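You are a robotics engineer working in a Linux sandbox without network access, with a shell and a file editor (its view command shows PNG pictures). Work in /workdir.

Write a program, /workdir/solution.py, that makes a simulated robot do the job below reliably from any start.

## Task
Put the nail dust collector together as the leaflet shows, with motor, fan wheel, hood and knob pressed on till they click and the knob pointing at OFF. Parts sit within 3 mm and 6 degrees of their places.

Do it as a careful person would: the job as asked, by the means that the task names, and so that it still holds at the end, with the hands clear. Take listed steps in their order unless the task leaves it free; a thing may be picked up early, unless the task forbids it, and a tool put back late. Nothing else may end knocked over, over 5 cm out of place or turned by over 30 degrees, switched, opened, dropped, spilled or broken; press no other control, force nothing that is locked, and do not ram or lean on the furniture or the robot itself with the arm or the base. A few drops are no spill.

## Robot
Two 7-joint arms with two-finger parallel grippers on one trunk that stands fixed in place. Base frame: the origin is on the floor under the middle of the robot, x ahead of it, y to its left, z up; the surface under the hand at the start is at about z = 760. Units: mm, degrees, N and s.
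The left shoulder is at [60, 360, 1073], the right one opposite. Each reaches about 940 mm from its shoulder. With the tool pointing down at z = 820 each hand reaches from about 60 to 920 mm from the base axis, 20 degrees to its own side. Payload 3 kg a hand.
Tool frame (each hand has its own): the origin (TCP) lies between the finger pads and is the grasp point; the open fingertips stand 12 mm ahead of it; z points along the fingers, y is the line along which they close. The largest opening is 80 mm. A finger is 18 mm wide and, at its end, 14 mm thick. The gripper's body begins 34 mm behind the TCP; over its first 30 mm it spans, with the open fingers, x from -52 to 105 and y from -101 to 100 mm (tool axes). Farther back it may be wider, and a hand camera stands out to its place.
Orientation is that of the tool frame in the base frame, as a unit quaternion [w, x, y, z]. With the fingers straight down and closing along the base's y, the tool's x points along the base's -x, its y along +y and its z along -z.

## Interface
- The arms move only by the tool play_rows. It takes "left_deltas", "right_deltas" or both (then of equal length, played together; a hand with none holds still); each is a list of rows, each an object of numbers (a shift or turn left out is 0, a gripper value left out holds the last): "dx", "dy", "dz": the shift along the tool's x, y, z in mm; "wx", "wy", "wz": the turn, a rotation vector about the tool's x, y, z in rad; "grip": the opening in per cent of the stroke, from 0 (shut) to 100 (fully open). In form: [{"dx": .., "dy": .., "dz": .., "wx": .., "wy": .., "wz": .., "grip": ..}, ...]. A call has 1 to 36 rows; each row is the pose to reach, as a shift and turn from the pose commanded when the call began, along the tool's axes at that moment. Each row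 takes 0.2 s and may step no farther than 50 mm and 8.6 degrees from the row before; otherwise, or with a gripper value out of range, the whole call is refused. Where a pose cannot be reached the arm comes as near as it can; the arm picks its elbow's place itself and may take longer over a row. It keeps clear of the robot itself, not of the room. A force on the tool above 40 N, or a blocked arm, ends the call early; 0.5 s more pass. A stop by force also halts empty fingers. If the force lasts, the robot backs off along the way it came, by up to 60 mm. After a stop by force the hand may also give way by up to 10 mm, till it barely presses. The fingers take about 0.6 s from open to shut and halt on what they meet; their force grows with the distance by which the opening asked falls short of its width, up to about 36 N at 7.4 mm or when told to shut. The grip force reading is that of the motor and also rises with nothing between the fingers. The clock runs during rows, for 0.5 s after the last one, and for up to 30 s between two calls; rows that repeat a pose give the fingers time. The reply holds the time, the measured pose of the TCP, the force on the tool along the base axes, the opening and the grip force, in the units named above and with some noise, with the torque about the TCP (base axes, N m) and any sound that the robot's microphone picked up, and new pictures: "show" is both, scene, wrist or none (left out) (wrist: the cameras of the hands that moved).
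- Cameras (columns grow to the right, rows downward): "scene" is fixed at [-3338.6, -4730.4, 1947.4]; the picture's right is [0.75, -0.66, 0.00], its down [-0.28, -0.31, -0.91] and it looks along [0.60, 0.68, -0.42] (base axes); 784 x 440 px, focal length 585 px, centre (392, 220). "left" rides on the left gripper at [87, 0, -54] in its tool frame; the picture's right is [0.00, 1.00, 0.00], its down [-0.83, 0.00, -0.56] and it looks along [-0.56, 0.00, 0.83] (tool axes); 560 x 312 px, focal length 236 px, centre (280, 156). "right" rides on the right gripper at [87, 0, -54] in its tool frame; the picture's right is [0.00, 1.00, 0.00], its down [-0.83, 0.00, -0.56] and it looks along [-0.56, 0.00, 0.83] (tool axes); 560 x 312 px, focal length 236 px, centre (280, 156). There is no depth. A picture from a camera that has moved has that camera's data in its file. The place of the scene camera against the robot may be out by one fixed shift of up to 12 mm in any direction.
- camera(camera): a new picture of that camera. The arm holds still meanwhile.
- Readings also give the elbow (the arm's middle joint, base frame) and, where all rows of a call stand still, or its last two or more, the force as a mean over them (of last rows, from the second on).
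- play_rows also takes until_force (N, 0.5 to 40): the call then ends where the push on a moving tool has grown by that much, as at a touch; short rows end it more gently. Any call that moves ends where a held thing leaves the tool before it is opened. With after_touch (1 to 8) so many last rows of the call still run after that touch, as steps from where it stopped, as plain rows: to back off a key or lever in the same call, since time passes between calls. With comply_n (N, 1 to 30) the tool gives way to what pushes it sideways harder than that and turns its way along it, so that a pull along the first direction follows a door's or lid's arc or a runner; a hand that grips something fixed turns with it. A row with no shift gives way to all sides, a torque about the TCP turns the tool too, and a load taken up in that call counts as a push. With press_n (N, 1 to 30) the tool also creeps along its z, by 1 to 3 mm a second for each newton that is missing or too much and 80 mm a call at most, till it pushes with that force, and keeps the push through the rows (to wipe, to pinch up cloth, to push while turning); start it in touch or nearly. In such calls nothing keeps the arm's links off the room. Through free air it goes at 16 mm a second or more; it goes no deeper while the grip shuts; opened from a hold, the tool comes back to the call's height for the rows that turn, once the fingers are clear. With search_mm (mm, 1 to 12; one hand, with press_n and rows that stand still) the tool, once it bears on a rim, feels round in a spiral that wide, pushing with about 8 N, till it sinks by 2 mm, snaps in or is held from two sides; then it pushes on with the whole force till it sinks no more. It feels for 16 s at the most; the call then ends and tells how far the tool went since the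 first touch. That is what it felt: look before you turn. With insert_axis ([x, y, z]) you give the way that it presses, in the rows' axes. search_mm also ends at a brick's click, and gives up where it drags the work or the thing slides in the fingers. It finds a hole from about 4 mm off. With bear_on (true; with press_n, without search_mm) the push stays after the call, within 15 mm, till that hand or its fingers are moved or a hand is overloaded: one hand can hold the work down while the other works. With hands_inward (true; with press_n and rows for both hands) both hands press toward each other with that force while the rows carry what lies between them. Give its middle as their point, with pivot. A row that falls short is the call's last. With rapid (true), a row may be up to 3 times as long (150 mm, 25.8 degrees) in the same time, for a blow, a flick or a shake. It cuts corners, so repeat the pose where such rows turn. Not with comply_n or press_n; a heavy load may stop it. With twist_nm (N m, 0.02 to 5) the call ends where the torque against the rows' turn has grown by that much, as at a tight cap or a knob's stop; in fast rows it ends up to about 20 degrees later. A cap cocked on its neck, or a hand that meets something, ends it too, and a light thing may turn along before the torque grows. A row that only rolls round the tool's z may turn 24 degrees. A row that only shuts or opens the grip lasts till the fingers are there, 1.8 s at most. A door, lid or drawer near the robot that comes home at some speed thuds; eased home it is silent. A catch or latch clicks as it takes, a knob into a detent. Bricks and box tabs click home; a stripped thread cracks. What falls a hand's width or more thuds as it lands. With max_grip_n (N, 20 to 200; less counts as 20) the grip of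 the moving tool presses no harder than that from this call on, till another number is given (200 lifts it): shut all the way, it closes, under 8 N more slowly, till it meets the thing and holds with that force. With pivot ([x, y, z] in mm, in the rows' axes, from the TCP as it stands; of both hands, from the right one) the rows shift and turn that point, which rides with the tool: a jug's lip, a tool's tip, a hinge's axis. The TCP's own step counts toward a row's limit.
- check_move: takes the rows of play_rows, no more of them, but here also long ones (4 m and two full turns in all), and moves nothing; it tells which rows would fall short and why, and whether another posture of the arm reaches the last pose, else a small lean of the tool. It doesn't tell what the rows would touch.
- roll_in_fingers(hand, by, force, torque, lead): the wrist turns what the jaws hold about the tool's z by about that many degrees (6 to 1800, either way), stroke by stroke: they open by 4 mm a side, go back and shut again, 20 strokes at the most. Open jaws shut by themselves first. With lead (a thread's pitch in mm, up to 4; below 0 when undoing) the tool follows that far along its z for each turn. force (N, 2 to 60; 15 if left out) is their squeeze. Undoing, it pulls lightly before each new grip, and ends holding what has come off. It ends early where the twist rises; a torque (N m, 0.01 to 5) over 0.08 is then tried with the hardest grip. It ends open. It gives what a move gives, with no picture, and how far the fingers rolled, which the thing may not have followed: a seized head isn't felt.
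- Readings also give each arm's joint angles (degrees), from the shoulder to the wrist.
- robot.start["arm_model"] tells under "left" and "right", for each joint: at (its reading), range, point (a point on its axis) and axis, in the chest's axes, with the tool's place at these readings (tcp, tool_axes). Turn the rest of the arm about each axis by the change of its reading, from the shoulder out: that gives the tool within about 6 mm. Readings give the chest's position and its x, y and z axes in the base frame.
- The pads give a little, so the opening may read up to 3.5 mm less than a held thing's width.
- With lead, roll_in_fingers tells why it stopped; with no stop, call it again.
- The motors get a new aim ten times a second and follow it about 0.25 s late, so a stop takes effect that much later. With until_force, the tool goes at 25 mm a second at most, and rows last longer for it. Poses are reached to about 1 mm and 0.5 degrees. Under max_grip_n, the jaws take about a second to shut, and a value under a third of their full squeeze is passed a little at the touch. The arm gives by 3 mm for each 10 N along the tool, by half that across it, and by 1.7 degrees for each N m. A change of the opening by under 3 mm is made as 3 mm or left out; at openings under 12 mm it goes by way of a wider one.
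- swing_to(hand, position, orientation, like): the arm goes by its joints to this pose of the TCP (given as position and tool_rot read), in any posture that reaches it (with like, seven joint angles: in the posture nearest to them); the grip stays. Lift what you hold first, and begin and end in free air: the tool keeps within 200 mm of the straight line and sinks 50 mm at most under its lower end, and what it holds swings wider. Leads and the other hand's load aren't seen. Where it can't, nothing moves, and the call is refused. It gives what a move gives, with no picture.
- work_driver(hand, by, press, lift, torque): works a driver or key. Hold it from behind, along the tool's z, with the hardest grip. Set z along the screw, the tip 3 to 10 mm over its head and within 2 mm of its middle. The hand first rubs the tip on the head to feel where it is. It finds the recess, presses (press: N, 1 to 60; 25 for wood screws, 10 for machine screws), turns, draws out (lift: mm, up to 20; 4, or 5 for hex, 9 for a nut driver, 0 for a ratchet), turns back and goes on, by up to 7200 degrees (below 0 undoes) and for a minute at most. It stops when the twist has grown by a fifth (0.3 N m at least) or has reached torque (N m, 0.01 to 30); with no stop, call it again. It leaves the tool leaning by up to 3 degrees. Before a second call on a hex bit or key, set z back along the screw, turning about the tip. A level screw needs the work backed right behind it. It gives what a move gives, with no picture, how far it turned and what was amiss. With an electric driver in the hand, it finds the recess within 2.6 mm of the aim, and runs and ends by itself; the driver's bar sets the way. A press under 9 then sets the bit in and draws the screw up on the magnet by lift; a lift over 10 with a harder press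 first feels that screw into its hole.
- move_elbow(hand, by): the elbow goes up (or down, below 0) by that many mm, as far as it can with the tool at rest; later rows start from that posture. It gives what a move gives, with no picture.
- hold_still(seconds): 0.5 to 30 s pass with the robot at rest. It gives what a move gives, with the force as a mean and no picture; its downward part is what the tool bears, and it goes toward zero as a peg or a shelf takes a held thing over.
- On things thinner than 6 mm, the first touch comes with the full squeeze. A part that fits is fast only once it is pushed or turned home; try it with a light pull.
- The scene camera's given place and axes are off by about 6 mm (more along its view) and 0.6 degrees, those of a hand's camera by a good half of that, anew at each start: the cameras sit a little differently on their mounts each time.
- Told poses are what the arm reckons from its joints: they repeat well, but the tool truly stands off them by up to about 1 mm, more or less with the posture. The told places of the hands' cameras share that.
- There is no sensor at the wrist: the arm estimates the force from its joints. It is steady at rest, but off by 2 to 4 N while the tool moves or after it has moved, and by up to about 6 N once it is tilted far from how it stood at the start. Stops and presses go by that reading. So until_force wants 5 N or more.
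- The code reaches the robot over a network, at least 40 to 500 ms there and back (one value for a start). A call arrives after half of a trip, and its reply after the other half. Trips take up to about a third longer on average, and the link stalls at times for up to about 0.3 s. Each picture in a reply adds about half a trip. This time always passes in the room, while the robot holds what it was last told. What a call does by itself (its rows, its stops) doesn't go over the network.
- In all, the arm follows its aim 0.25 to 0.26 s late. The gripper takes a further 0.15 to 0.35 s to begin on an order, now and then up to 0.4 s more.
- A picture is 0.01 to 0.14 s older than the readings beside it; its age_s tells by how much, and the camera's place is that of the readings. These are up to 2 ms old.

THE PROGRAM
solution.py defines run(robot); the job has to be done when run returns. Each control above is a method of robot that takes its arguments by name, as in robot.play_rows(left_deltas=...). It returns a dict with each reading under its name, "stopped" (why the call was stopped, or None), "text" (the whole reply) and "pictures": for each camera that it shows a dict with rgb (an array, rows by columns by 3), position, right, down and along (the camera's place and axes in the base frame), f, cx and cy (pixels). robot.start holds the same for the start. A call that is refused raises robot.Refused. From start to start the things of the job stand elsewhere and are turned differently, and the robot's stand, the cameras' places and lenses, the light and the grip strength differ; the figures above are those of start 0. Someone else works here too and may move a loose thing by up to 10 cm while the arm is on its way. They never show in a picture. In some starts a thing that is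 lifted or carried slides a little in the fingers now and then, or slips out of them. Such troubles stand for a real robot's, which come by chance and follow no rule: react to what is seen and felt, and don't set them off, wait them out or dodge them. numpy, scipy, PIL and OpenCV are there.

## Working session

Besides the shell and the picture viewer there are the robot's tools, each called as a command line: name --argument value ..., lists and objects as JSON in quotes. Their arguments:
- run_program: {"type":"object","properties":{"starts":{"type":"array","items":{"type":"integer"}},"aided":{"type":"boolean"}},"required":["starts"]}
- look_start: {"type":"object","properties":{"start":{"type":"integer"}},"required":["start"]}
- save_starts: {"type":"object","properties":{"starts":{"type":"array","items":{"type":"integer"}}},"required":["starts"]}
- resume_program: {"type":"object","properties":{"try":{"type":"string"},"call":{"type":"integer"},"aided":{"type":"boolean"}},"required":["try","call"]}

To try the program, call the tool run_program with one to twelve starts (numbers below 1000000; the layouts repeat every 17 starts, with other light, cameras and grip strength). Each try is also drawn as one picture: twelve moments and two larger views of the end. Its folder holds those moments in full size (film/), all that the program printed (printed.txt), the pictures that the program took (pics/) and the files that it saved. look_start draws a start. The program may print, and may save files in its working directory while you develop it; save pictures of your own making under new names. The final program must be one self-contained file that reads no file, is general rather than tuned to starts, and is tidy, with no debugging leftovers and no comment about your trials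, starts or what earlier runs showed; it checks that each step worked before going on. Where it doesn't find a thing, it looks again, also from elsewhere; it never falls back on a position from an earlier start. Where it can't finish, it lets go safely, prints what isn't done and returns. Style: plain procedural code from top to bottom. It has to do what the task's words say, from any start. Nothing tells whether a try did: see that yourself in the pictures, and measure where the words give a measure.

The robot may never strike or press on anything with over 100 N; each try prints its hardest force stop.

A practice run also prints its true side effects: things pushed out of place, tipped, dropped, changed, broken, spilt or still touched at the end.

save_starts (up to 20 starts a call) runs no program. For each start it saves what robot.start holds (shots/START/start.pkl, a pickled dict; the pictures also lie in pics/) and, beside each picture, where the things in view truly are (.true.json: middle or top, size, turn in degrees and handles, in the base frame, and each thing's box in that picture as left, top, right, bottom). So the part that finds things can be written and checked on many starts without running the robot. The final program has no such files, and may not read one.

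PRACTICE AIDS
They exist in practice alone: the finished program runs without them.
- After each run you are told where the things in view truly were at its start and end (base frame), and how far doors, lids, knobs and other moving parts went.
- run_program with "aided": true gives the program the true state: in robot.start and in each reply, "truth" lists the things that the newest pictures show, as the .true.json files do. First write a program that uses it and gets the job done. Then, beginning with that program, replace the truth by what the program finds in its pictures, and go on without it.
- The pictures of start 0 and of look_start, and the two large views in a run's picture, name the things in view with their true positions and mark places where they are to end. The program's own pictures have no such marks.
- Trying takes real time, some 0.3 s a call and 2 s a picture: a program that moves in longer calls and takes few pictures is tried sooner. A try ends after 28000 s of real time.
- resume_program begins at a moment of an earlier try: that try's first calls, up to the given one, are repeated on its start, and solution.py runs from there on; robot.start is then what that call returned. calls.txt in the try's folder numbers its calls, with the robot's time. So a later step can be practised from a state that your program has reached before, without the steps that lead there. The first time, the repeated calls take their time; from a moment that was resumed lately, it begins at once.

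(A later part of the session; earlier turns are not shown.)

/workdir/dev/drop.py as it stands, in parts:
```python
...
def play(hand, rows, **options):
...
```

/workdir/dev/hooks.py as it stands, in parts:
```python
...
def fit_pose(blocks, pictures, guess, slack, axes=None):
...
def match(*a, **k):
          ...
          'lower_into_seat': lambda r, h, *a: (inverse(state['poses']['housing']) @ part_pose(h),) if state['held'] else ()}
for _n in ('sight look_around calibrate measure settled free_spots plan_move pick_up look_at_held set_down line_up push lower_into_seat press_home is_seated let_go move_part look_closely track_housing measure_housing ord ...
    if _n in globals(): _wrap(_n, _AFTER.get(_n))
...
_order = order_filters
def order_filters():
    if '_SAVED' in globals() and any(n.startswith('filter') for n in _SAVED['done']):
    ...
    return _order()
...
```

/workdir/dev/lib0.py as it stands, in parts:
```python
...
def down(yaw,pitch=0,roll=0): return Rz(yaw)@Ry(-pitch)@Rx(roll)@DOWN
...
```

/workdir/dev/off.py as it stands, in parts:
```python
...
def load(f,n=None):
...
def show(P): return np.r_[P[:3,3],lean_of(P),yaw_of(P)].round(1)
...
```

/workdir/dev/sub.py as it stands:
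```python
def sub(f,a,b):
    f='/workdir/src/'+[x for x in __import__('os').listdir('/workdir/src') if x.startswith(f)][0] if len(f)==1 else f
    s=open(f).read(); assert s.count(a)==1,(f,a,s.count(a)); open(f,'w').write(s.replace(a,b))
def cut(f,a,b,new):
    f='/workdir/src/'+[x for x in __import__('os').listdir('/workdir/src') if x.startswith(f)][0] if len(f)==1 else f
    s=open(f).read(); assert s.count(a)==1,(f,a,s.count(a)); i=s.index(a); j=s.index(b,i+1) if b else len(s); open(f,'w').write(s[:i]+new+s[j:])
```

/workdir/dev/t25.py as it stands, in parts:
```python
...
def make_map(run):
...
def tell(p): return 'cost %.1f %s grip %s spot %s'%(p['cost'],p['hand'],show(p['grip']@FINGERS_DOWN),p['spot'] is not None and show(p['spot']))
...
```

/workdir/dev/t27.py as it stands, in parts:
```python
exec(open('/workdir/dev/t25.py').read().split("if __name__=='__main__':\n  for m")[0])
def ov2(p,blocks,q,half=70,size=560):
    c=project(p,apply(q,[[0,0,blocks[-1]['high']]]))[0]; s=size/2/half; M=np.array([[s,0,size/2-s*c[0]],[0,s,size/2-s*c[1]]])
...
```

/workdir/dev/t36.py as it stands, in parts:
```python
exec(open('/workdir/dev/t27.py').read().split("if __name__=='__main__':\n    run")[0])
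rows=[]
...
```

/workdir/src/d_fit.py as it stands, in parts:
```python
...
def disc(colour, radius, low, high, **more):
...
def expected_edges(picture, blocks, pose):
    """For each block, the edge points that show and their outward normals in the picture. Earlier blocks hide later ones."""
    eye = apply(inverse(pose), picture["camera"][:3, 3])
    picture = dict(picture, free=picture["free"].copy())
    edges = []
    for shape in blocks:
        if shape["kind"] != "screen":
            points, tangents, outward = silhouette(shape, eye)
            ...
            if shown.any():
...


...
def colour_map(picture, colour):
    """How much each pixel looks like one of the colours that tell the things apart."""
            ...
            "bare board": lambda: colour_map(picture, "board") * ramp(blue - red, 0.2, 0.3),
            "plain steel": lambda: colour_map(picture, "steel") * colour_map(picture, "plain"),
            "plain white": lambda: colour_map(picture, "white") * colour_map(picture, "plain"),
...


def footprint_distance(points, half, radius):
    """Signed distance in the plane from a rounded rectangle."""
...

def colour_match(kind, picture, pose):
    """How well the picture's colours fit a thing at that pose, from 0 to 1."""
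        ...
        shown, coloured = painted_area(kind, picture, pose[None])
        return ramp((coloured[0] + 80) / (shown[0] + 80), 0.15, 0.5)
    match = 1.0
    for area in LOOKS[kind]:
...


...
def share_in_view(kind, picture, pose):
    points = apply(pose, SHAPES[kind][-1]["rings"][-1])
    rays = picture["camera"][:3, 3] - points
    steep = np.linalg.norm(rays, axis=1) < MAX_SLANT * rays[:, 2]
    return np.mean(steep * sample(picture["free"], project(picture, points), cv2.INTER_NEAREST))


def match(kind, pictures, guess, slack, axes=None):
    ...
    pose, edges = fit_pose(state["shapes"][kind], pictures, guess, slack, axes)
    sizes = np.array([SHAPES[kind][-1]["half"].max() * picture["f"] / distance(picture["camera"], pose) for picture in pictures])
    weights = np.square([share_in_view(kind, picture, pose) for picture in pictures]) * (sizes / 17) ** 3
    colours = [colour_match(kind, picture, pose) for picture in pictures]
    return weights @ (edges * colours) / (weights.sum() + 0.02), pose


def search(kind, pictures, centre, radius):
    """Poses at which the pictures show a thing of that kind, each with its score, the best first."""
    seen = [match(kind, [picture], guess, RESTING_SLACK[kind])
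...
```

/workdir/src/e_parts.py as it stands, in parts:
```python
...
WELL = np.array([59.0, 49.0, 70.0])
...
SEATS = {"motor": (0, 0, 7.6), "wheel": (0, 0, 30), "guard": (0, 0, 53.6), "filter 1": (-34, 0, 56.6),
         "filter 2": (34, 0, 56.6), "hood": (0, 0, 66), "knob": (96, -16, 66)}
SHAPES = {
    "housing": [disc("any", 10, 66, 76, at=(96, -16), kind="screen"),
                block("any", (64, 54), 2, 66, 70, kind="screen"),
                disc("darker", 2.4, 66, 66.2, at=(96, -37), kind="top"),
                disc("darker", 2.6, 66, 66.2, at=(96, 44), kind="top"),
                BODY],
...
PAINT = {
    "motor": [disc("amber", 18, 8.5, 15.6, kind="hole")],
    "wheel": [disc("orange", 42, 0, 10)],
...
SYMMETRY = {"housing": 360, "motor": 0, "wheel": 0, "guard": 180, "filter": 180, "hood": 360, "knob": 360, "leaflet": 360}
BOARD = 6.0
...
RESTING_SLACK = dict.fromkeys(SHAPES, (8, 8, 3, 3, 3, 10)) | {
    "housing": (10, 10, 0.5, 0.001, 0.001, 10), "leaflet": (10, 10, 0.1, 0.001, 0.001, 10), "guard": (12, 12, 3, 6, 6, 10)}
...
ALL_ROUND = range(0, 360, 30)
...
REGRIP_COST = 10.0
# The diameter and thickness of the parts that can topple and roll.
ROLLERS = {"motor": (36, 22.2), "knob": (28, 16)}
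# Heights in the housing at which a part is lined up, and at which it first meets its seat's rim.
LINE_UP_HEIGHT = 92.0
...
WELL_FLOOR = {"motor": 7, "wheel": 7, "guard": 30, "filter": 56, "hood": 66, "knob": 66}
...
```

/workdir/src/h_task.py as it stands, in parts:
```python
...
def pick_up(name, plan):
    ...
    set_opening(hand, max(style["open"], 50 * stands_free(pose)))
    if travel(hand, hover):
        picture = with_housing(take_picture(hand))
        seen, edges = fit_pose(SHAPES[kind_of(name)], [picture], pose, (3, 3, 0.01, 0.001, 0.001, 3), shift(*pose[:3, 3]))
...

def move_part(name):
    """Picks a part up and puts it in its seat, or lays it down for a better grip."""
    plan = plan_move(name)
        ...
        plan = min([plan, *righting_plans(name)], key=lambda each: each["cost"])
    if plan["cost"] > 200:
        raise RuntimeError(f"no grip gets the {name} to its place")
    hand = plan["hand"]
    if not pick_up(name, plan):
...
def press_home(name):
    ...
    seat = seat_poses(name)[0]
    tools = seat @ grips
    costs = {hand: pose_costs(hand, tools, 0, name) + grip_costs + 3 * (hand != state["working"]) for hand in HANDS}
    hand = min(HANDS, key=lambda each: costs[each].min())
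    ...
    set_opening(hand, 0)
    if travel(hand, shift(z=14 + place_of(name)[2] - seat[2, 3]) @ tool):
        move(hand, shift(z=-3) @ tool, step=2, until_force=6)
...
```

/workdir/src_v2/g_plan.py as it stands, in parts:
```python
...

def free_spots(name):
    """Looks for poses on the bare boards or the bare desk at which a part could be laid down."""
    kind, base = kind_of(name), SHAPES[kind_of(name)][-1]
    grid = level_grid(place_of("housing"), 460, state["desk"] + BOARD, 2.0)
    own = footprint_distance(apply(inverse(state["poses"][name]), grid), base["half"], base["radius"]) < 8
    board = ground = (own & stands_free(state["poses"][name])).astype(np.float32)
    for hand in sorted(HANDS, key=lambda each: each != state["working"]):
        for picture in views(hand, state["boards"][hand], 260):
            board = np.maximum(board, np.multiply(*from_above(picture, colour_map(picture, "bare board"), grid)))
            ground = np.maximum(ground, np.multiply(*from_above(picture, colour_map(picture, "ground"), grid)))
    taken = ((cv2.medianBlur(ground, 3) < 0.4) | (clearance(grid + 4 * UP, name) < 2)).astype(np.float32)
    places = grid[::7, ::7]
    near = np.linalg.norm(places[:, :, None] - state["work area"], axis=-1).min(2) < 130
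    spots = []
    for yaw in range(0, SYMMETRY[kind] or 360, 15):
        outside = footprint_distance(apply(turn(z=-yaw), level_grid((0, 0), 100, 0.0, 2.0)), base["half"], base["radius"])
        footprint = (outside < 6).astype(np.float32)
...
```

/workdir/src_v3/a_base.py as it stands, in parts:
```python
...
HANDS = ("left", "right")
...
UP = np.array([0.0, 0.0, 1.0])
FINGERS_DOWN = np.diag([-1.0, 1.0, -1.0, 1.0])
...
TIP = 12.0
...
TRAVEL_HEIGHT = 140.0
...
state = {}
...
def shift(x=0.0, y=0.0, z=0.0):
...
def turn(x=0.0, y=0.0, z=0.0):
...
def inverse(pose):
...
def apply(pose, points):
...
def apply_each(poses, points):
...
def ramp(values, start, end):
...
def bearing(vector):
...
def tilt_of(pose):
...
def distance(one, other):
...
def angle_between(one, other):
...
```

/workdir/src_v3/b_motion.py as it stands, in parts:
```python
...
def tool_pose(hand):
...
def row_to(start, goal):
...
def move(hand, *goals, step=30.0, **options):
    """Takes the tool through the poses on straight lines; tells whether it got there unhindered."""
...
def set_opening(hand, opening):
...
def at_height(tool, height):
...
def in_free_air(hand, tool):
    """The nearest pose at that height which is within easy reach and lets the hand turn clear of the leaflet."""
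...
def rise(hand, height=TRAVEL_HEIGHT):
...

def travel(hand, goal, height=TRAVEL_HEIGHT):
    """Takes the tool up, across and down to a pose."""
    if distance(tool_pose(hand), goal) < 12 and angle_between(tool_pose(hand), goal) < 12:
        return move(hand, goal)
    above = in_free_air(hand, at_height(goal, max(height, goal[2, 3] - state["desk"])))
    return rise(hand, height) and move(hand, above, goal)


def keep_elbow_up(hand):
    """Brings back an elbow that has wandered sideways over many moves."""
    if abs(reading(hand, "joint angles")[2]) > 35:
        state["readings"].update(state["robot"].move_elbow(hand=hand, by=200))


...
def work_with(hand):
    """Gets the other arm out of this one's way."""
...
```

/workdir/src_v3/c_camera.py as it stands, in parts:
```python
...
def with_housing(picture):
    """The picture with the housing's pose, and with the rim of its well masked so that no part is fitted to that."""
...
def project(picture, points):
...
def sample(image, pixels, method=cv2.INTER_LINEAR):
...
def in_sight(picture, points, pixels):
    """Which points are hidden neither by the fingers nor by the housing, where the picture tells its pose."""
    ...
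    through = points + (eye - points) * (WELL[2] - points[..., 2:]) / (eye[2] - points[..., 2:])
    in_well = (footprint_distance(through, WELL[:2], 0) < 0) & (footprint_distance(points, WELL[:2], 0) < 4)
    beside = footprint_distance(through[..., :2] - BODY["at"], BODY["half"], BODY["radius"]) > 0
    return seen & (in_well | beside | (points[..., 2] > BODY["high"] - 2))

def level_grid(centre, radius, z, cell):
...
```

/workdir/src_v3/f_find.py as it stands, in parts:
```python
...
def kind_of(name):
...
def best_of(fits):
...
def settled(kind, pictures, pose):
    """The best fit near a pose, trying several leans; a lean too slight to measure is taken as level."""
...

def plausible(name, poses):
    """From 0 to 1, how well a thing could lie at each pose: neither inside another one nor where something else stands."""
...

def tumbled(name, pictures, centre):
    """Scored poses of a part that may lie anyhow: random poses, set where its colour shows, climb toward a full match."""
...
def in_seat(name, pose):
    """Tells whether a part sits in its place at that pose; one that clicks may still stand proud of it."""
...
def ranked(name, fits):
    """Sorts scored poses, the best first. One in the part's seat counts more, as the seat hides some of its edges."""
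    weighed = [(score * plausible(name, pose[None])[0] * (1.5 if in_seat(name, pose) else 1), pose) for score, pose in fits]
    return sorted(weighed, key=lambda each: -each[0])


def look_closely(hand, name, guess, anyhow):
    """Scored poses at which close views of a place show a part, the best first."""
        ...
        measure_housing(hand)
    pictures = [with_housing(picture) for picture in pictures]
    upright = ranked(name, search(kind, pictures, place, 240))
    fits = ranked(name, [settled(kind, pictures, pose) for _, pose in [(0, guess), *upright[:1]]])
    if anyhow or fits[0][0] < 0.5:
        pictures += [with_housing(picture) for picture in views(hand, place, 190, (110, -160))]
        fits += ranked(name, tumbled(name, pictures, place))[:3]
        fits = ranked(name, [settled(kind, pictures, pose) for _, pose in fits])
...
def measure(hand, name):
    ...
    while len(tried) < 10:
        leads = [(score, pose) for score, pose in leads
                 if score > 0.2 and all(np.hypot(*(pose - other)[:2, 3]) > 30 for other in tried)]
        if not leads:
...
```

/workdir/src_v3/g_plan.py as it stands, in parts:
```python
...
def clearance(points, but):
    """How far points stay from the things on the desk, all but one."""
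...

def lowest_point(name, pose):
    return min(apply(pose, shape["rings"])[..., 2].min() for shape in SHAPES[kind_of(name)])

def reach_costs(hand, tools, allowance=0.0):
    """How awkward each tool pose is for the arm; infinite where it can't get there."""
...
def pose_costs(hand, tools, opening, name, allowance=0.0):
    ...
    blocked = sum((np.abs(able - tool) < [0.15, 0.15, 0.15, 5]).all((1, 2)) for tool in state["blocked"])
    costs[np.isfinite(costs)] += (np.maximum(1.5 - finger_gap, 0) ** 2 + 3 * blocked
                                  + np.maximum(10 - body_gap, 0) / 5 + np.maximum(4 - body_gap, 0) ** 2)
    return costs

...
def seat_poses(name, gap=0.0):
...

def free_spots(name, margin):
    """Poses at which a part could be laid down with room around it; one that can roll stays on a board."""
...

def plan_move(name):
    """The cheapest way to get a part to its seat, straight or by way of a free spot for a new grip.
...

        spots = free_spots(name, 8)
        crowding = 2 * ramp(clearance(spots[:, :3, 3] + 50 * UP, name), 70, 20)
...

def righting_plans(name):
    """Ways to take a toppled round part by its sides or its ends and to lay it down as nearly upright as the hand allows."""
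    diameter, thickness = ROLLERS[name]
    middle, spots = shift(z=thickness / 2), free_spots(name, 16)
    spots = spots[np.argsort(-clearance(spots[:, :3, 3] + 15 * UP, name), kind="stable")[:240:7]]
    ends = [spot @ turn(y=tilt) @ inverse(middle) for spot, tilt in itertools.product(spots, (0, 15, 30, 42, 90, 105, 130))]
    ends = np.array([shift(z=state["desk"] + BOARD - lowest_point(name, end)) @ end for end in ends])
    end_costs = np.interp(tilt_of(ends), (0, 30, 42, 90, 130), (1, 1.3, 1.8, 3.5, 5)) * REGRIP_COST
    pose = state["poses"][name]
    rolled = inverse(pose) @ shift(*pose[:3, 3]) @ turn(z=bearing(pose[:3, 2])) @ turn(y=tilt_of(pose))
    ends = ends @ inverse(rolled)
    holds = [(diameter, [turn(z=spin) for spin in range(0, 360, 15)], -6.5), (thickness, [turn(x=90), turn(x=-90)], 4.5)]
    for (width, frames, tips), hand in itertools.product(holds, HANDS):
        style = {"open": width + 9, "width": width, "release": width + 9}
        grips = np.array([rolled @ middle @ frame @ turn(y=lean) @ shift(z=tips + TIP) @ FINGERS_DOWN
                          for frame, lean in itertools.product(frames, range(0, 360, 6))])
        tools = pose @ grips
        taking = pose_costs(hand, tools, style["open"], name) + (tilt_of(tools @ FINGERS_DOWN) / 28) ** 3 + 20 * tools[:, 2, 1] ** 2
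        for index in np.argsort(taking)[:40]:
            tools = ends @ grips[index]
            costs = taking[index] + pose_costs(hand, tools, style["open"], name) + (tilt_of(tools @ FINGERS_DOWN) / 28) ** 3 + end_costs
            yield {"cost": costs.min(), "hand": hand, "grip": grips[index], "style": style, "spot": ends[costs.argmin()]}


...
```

View /workdir/out/a.png

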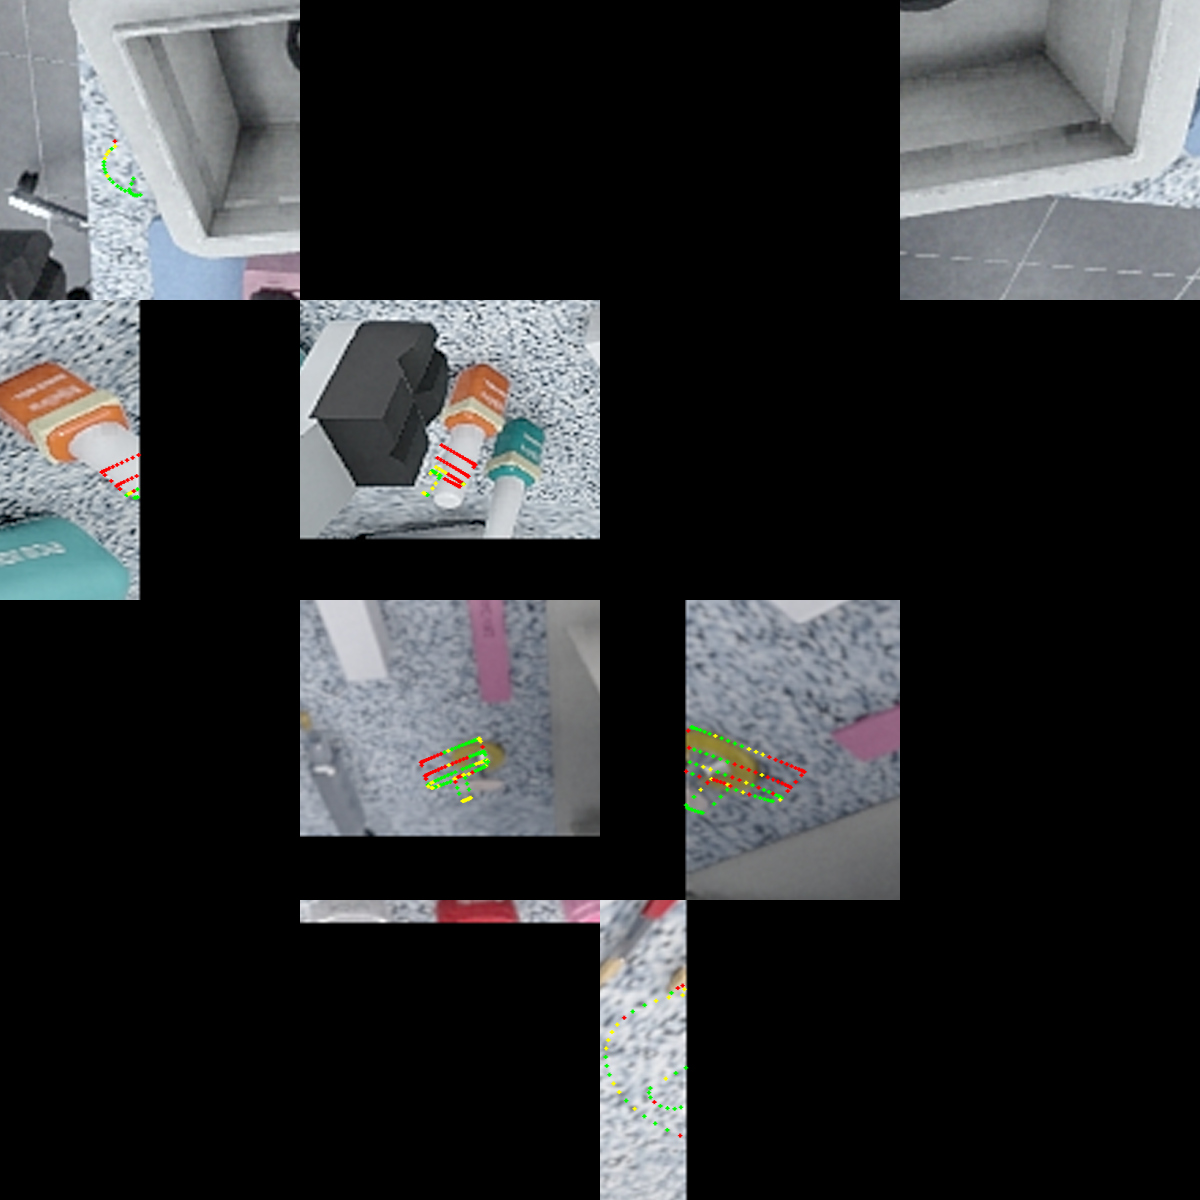

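```bash
cd /workdir; cat > /tmp/e1.py <<'EOF'
exec(open('/workdir/dev/sub.py').read())
sub('d','''    """For each block, the edge points that show and their outward normals in the picture. Earlier blocks hide later ones."""
''','''    """For each block, the edge points that show and their outward normals in the picture. Blocks are listed from the top."""
''')
sub('d','''    for shape in blocks:
        if shape["kind"] != "screen":''','''    for shape in blocks if eye[2] > 0 else blocks[::-1]:
        if shape["kind"] != "screen" or eye[2] < 0:''')
sub('d','''            "plain steel":''','''            "faintly plain": lambda: 0.45 * colour_map(picture, "plain"),
            "plain steel":''')
sub('e','''[disc("amber", 18, 8.5, 15.6, kind="hole")]''','''[disc("amber", 18, 8.5, 15.6, kind="hole"), disc("faintly plain", 13, 0, 22, kind="top")]''')
sub('d','''def colour_match(''','''def top_shows(kind, picture, pose):
    """From 0 to 1, how well the shaft or mark on a round part's top shows; nearly 1 if it is turned away."""
    if apply(inverse(pose), picture["camera"][:3, 3])[2] < 60:
        return 0.85
    return ramp(fit_pose(SHAPES[kind][:1], [picture], pose, np.full(6, 0.5))[1][0], 0.1, 0.6)


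def colour_match(''')
sub('d','''        return ramp((coloured[0] + 80) / (shown[0] + 80), 0.15, 0.5)
''','''        return ramp((coloured[0] + 80) / (shown[0] + 80), 0.15, 0.4) * (top_shows(kind, picture, pose) if kind in ROLLERS else 1)
''')
sub('d','''    points = apply(pose, SHAPES[kind][-1]["rings"][-1])
''','''    points = apply(pose, np.concatenate([shape["rings"][-1] for shape in SHAPES[kind] if shape["kind"] != "screen"]))
''')
sub('d','''    return np.mean(steep * sample(picture["free"], project(picture, points), cv2.INTER_NEAREST))''','''    return np.mean(steep & in_sight(picture, points, project(picture, points)))''')
cut('d','    sizes = np.array(','def search(','''    sizes = np.array([SHAPES[kind][-1]["half"].max() * picture["f"] / distance(picture["camera"], pose) for picture in pictures])
    shares = np.array([share_in_view(kind, picture, pose) for picture in pictures])
    weights = shares ** 2 * (sizes / 17) ** 3
    score = weights @ (edges * [colour_match(kind, picture, pose) for picture in pictures]) / (weights.sum() + 0.02)
    return score * (ramp(shares.sum(), 0.3, 1.2) if kind in ROLLERS else 1), pose


''')
cut('f','def plausible(','def tumbled(','''def in_well(points):
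    return footprint_distance(apply(inverse(state["poses"]["housing"]), points), WELL[:2], 0) < 0


def plausible(name, poses):
    """From 0 to 1, how well a thing could lie at each pose: neither inside another one nor where something else stands."""
    base, grid = SHAPES[kind_of(name)][-1], state["map"]["grid"]
    core = apply_each(poses, np.array([*itertools.product((-0.5, 0, 0.5), (-0.5, 0, 0.5), (0.7,))]) * [*base["half"], base["high"]])
    gaps = np.minimum(clearance(core, name), core[..., 2] - state["desk"] - in_well(core) * WELL_FLOOR[kind_of(name)])
    ground = sample(state["map"]["ground"].astype(np.float32), (core - grid[0, 0])[..., :2] / 2.0)
    return ramp(gaps.min(1), -5, -1) * ramp(np.maximum(ground, in_well(core)).mean(1), 0.05, 0.3)


def supported(name, pose):
    """From 0 to 1, whether a part at that pose rests on something."""
    rims = rim_points(name, pose)
    gaps = np.minimum(clearance(rims, name), rims[:, 2] - state["desk"] - np.where(in_well(rims), SEATS[name][2] + 10, BOARD))
    return ramp(gaps.min(), 12, 4)


''')
sub('c','in_well = (footprint','down_well = (footprint'); sub('c','(in_well | beside','(down_well | beside')
sub('f','''    weighed = [(score * plausible(name, pose[None])[0] * (1.5 if in_seat(name, pose) else 1), pose) for score, pose in fits]
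''','''    weighed = [(score * plausible(name, pose[None])[0] * supported(name, pose) * (1.5 if in_seat(name, pose) else 1), pose)
               for score, pose in fits]
''')
sub('f','def look_closely(','''def sightings(name, pictures, place):
    """Scored poses of a part that may stand on the desk, lie about its seat or have toppled, the best first."""
    kind, seat = kind_of(name), seat_poses(name)[0]
    about_seat = [match(kind, pictures, seat @ shift(x, y, 3), RESTING_SLACK[kind])
                  for x, y in itertools.product(range(-36, 37, 18), range(-28, 29, 14))]
    return ranked(name, search(kind, pictures, place, 400) + about_seat + tumbled(name, pictures, place))


def look_closely(''')
sub('f','fits += ranked(name, tumbled(name, pictures, place))[:3]','fits += sightings(name, pictures, place)[:4]')
sub('f','''            pictures = [with_housing(picture) for picture in pictures]
            leads = ranked(name, search(kind_of(name), pictures, place, 400) + tumbled(name, pictures, place))
''','''            leads = sightings(name, [with_housing(picture) for picture in pictures], place)
''')
sub('f','''        leads = [(score, pose) for score, pose in leads
                 if score > 0.2 and all(np.hypot(*(pose - other)[:2, 3]) > 30 for other in tried)]''','''        leads = [(score, pose) for score, pose in leads if score > 0.2 and all(distance(pose, other) > 25 for other in tried)]''')
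cut('g','def lowest_point(','def reach_costs','''def rim_points(name, pose):
    return apply(pose, np.concatenate([shape["rings"].reshape(-1, 3) for shape in SHAPES[kind_of(name)]]))


def lowest_point(name, pose):
    return rim_points(name, pose)[:, 2].min()


''')
EOF
python3 /tmp/e1.py; cat > dev/t37.py <<'EOF'
exec(open('/workdir/dev/t27.py').read().split("if __name__=='__main__':\n    run")[0])
def test(name,run,ns):
    P=[load(run,n) for n in ns]
    if os.path.exists('runs/'+run+'/map.pk'): state['map']=pickle.load(open('runs/'+run+'/map.pk','rb'))
    else: make_map(run); P=[load(run,n) for n in ns]
    state['held']=None; P=[with_housing(p) for p in P]; t=time.time(); k=kind_of(name)
    A=sightings(name,P,P[0]['tool'][:3,3]); F=ranked(name,[settled(k,P,f[1]) for f in A[:4]]); s,q=F[0]
    o=[f for f in F+A if distance(f[1],q)>8 or (q[:3,2]@f[1][:3,2])<.9]
    print(run,ns[0],'%.2f'%s,'tilt %.0f'%tilt_of(q),err(k,q,P[-1]['truth']).round(1),'next %.2f tilt %.0f d %.0f'%(best_of(o)[0],tilt_of(best_of(o)[1]),distance(best_of(o)[1],q)),'%.0fs'%(time.time()-t),flush=True); return P,q
if __name__=='__main__':
  for a in sys.argv[2:]:
    run,n=a.split(':'); test(sys.argv[1],run.replace('_','_start'),range(int(n),int(n)+4))
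EOF
(python3 dev/t37.py motor 022_0:19 022_11:19 022_15:19 022_16:19 022_2:19 022_2:28 022_6:19 022_7:19 > /tmp/a.txt & python3 dev/t37.py motor 022_9:19 022_11:24 017_7:19 019_8:24 022_0:43 022_7:39 022_16:51 022_15:43 022_16:59 > /tmp/b.txt; wait); cat /tmp/a.txt /tmp/b.txt
```

```text
022_start0 19 0.80 tilt 0 [-0.4 -0.6 -0.7  0. ] next 0.24 tilt 0 d 283 14s
022_start11 19 0.61 tilt 140 [ 0.5  1.   0.1 -0. ] next 0.25 tilt 132 d 247 14s
022_start15 19 0.88 tilt 0 [-0.6 -0.3 -0.2 -0. ] next 0.30 tilt 0 d 324 13s
022_start16 19 0.59 tilt 0 [-0.2  0.9 -1.8  0. ] next 0.14 tilt 147 d 122 12s
022_start2 19 0.69 tilt 12 [ 0.3  0.3  0.  -0. ] next 0.33 tilt 3 d 395 12s
022_start2 28 0.65 tilt 0 [-0.4  0.7 -0.8 -0. ] next 0.32 tilt 3 d 371 12s
022_start6 19 0.70 tilt 0 [0.4 0.1 0.3 0. ] next 0.30 tilt 2 d 333 12s
022_start7 19 0.86 tilt 0 [ 0.8 -0.   0.5  0. ] next 0.34 tilt 1 d 329 13s
022_start9 19 0.60 tilt 91 [ 0.2  0.1 -0.3 -0. ] next 0.26 tilt 2 d 346 15s
022_start11 24 0.62 tilt 141 [ 0.4  0.  -0.  -0. ] next 0.25 tilt 130 d 247 14s
017_start7 19 0.62 tilt 142 [ 0.3  0.5 -1.2 -0. ] next 0.25 tilt 2 d 408 14s
019_start8 24 0.49 tilt 91 [-0.9 -0.5 -1.9  0. ] next 0.27 tilt 85 d 23 13s
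022_start0 43 0.37 tilt 39 [360.7 517.2  -3.8  -0. ] next 0.32 tilt 77 d 21 9s
022_start7 39 0.34 tilt 117 [307.1 496.8  -2.7   0. ] next 0.33 tilt 0 d 187 11s
022_start16 51 0.18 tilt 6 [ -47.5 -495.4    3.2    0. ] next 0.16 tilt 0 d 223 11s
022_start15 43 0.27 tilt 133 [232.  551.9 -20.2   0. ] next 0.30 tilt 138 d 28 11s
022_start16 59 0.21 tilt 6 [ -68.1 -388.7    6.3   -0. ] next 0.19 tilt 7 d 408 12s
```

```bash
cd /workdir; cat > /tmp/e1.py <<'EOF'
exec(open('/workdir/dev/sub.py').read())
sub('b','''def travel(hand, goal, height=TRAVEL_HEIGHT):
    """Takes the tool up, across and down to a pose."""
    if distance(tool_pose(hand), goal) < 12 and angle_between(tool_pose(hand), goal) < 12:
        return move(hand, goal)
    above = in_free_air(hand, at_height(goal, max(height, goal[2, 3] - state["desk"])))
    return rise(hand, height) and move(hand, above, goal)
''','''def travel(hand, goal, height=TRAVEL_HEIGHT):
    """Takes the tool up, across and down to a pose."""
    if distance(tool_pose(hand), goal) < 12 and angle_between(tool_pose(hand), goal) < 12:
        return move(hand, goal)
    above = in_free_air(hand, at_height(goal, max(height, goal[2, 3] - state["desk"])))
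    return rise(hand, height) and move(hand, above, goal)


def approach(hand, goal):
    """Takes the tool to a pose among other things, stopping at a touch on the way down."""
    above = in_free_air(hand, at_height(goal, max(TRAVEL_HEIGHT, goal[2, 3] - state["desk"])))
    return travel(hand, above) and move(hand, goal, step=5, until_force=12)
''')
sub('g','''    costs[np.isfinite(costs)] += (np.maximum(1.5 - finger_gap, 0) ** 2 + 3 * blocked
                                  + np.maximum(10 - body_gap, 0) / 5 + np.maximum(4 - body_gap, 0) ** 2)
''','''    tight = np.maximum(1.5 - finger_gap, 0) ** 2 + np.maximum(10 - body_gap, 0) / 5 + np.maximum(4 - body_gap, 0) ** 2
    costs[np.isfinite(costs)] += np.where(tight > 20 + 20 * allowance, np.inf, tight) + 3 * blocked
''')
cut('g','def free_spots(','def plan_move','''def free_spots(name):
    """Poses at which a part could be laid down with room around it; one that can roll stays on a board if there is room."""
    kind, base, known = kind_of(name), SHAPES[kind_of(name)][-1], state["map"]
    free = known["near"] & (clearance(known["grid"] + 4 * UP, name) > 2)
    spots = []
    for ground, margin in (("bare board", 14), ("bare board", 5), ("ground", 25)) if kind in ROLLERS else (("ground", 8),):
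        for yaw in range(0, SYMMETRY[kind] or 360, 15):
            footprint = footprint_distance(apply(turn(z=-yaw), level_grid((0, 0), 100, 0.0, 2.0)), base["half"], base["radius"]) < margin
            share = cv2.filter2D((free & known[ground]).astype(np.float32), -1, footprint / footprint.sum())
            spots += [shift(*place) @ turn(z=yaw) for place in known["grid"][::7, ::7][share[::7, ::7] > 0.99]]
        if spots:
            return np.array(spots)
    raise RuntimeError(f"there is no room to lay the {name} down")


''')
sub('g','free_spots(name, 8)','free_spots(name)')
cut('g','def righting_plans(','def order_filters','''def righting_plans(name):
    """Ways to take a toppled round part and to lay it down as nearly upright as the hand allows."""
    pose, spots = state["poses"][name], free_spots(name)
    spots = spots[np.argsort(-clearance(spots[:, :3, 3] + 15 * UP, name), kind="stable")[:480]]
    ends = [spot @ turn(y=tilt) @ shift(z=-10) for spot in spots[::1 if len(spots) < 100 else 5]
            for tilt in (0, 15, 30, 42, 90, 105, 130)]
    ends = np.array([shift(z=state["desk"] + BOARD - lowest_point(name, end)) @ end for end in ends])
    end_costs = np.interp(tilt_of(ends), (0, 30, 42, 90, 130), (1, 1.3, 1.8, 3.5, 5)) * REGRIP_COST
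    rolled = inverse(pose) @ shift(*pose[:3, 3]) @ turn(z=bearing(pose[:3, 2])) @ turn(y=tilt_of(pose))
    ends = ends @ inverse(rolled)
    for (width, frames, past), hand in itertools.product(ROLLERS[name], HANDS):
        style = {"open": width + 9, "width": width, "release": width + 9}
        grips = np.array([rolled @ frame @ turn(y=lean) @ shift(z=TIP - past) @ FINGERS_DOWN
                          for frame, lean in itertools.product(frames, range(0, 360, 4))])
        tools = pose @ grips
        taking = pose_costs(hand, tools, style["open"], name) + (tilt_of(tools @ FINGERS_DOWN) / 28) ** 3 + 20 * tools[:, 2, 1] ** 2
        for index in np.argsort(taking)[:60]:
            tools = ends @ grips[index]
            costs = taking[index] + pose_costs(hand, tools, style["open"], name) + (tilt_of(tools @ FINGERS_DOWN) / 28) ** 3 + end_costs
            yield {"cost": costs.min(), "hand": hand, "grip": grips[index], "style": style, "spot": ends[costs.argmin()]}


''')
cut('e','# The diameter and thickness','# Heights in the housing at','''# The parts that can topple and roll, and how they can be held then: the width, frames with y across
# their sides, ends or shaft, and how far the fingertips reach past these.
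ROLLERS = {
    "motor": [(36, [shift(z=z) @ turn(z=spin) for z in (5, 11, 17) for spin in ALL_ROUND], 5.5),
              (22.2, [shift(z=11.1) @ turn(x=side) for side in (90, -90)], -4.5),
              (6, [shift(z=31) @ turn(z=spin) for spin in ALL_ROUND], 4)],
    "knob": [(28, [shift(z=8) @ turn(z=spin) for spin in ALL_ROUND], 5.5),
             (16, [shift(z=8) @ turn(x=side) for side in (90, -90)], 2)],
}
''')
sub('h','    if travel(hand, hover):\n','    if approach(hand, hover):\n')
sub('h','    if travel(hand, shift(z=14 +','    if approach(hand, shift(z=14 +')
sub('h','''def move_part(name):
    """Picks a part up and puts it in its seat, or lays it down for a better grip."""''','''def drag_clear(name):
    """Sets shut fingertips on a part that leaves no room for a grip, and draws it toward more room."""
    base = SHAPES[kind_of(name)][-1]
    middle = apply(state["poses"][name], base["high"] * UP)
    ways = np.array([turn(z=angle)[:3, 0] for angle in range(0, 360, 15)])
    way = ways[clearance(middle + 25 * ways, name).argmax()]
    top = np.r_[middle[:2], rim_points(name, state["poses"][name])[:, 2].max() + TIP]
    tools = np.array([shift(*top + ahead * way) @ turn(z=yaw) @ FINGERS_DOWN for ahead in (0, 5, 10) for yaw in range(0, 360, 10)])
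    hand, tool = handiest(name, tools, 0.3 * np.linalg.norm(tools[:, :3, 3] - top, axis=1))
    if approach(hand, shift(z=6) @ tool) and not move(hand, shift(z=-15) @ tool, step=2, until_force=6):
        here = tool_pose(hand)
        play(hand, [row_to(here, shift(*length * way) @ here) for length in range(2, 30, 2)], press_n=4, comply_n=8)
    rise(hand)
    state["fallen"] = True


def move_part(name):
    """Picks a part up and puts it in its seat, or lays it down for a better grip."""''')
sub('h','''    if plan["cost"] > 200:
        raise RuntimeError(f"no grip gets the {name} to its place")
''','''    if np.isinf(plan["cost"]):
        drag_clear(name)
        return
''')
sub('h','def drag_clear(name):','''def handiest(name, tools, own_costs):
    """Chooses the hand and the pose for touching a part with shut fingers, and gets that hand ready."""
    costs = {hand: pose_costs(hand, tools, 0, name) + own_costs + 3 * (hand != state["working"]) for hand in HANDS}
    hand = min(HANDS, key=lambda each: costs[each].min())
    if np.isinf(costs[hand].min()):
        raise RuntimeError(f"the {name} is out of reach")
    work_with(hand)
    set_opening(hand, 0)
    return hand, tools[costs[hand].argmin()]


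def drag_clear(name):''')
cut('h','    tools = seat @ grips\n','    if approach(hand, shift(z=14 +','    hand, tool = handiest(name, seat @ grips, grip_costs)\n')
sub('/workdir/dev/hooks.py'," tumbled')"," drag_clear')")
EOF
python3 /tmp/e1.py; cat > dev/t38.py <<'EOF'
exec(open('/workdir/dev/t37.py').read().split("if __name__=='__main__':\n  for a")[0])
name=sys.argv[1]
for a in sys.argv[2:]:
    run,n=a.split(':'); P,q=test(name,run.replace('_','_start'),range(int(n),int(n)+4)); state['poses'][name]=q; state['blocked']=[]; t=time.time()
    print('  at',show(inverse(state['poses']['housing'])@q)); print('  ',tell(plan_move(name)),'%.1fs'%(time.time()-t))
    if name in ROLLERS:
        p=min(righting_plans(name),key=lambda e:e['cost']); print('  ',tell(p),p['style']['width'],'take',show(q@p['grip']@FINGERS_DOWN),'put',show(p['spot']@p['grip']@FINGERS_DOWN),'%.1fs'%(time.time()-t))
EOF
(python3 dev/t38.py motor 022_11:19 022_16:19 022_6:19 > /tmp/a.txt & python3 dev/t38.py motor 022_9:19 017_7:19 019_8:24 > /tmp/b.txt; wait); cat /tmp/a.txt /tmp/b.txt
```

```text
022_start11 19 0.61 tilt 140 [ 0.5  1.   0.1 -0. ] next 0.25 tilt 132 d 247 13s
  at [   5.3   -5.3   34.5  -42.6 -133.8  120.9]
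   cost inf left grip [ -6.    0.   37.9  -0.  -30.    0. ] spot False 0.4s
   cost inf left grip [-0.   0.  11.5  0.  -0.  41.4] spot [607.1 190.5 772.6  -0.    0.  -41.4] 36 take [ 616.3   50.7  792.3 -132.6   46.3   70.8] put [607.1 190.5 784.1  -0.    0.    0. ] 5.2s
022_start16 19 0.59 tilt 0 [-0.2  0.9 -1.8  0. ] next 0.14 tilt 147 d 122 12s
  at [ 21.5 103.4  -0.8  -0.    0.  -13.6]
   cost 2.5 left grip [ -0.6   1.1  35.9  -5.2  -3.  -60. ] spot False 0.2s
   cost 10.0 left grip [ -0.4   1.1  38.9  -7.6  -2.6 -71. ] spot [779.6 287.8 768.2   0.   -0.   26. ] 6 take [744.5 154.  800.1  -7.5  -2.7 -70.4] put [778.8 288.6 807.1  -5.7  -5.7 -45. ] 4.6s
022_start6 19 0.70 tilt 0 [0.4 0.1 0.3 0. ] next 0.30 tilt 2 d 333 12s
  at [-16.    1.4  14.5  -0.    0.   -0.3]
   cost 0.7 left grip [ 0.  0. 35. -0.  0. 30.] spot False 0.4s
   cost 10.0 left grip [ 0.   0.  39.  -0.   0.  29.1] spot [629.1 373.9 769.1  -0.   -0.  -74.1] 6 take [671.4  52.1 817.3  -0.   -0.  -64.4] put [629.1 373.9 808.1   0.    0.  -45. ] 6.7s
022_start9 19 0.60 tilt 91 [ 0.2  0.1 -0.3 -0. ] next 0.26 tilt 2 d 346 13s
  at [-23.6 -15.7  25.5  70.4 -57.9  98.8]
   cost inf left grip [ -6.    0.   37.9  -0.  -30.    0. ] spot False 0.4s
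   cost inf left grip [ -0.    0.   11.5   0.   -0.  131.8] spot [ 577.5  188.5  765.7    0.    -0.  -131.8] 36 take [638.1  80.2 785.8 -64.7 -64.3 134.8] put [577.5 188.5 777.2   0.   -0.   -0. ] 4.2s
017_start7 19 0.62 tilt 142 [ 0.3  0.5 -1.2 -0. ] next 0.25 tilt 2 d 408 13s
  at [ -31.4   27.5   34.8    5.2  142.2 -119. ]
   cost inf left grip [ -6.    0.   37.9  -0.  -30.    0. ] spot False 0.3s
   cost inf left grip [ -0.   -0.   11.5   0.   -0.  116.9] spot [ 645.1 -171.2  769.9    0.     0.  -116.9] 36 take [ 704.6   89.9  790.2  -28.9 -139.3  168.3] put [ 645.1 -171.2  781.4   -0.    -0.     0. ] 4.8s
019_start8 24 0.49 tilt 91 [-0.9 -0.5 -1.9  0. ] next 0.27 tilt 85 d 23 13s
  at [ -81.7 -140.3   16.2  -53.7   73.2  135.3]
   cost inf left grip [ -6.    0.   37.9  -0.  -30.    0. ] spot False 0.2s
   cost 35.2 left grip [  1.    6.4   5.7 -83.   13.2 -99. ] spot [563.1 359.2 773.6  63.6  63.6  54. ] 36 take [523.8 249.  772.8   5.2   4.4 -49.7] put [567.1 355.2 780.1   4.2   4.2 -45. ] 5.4s
```

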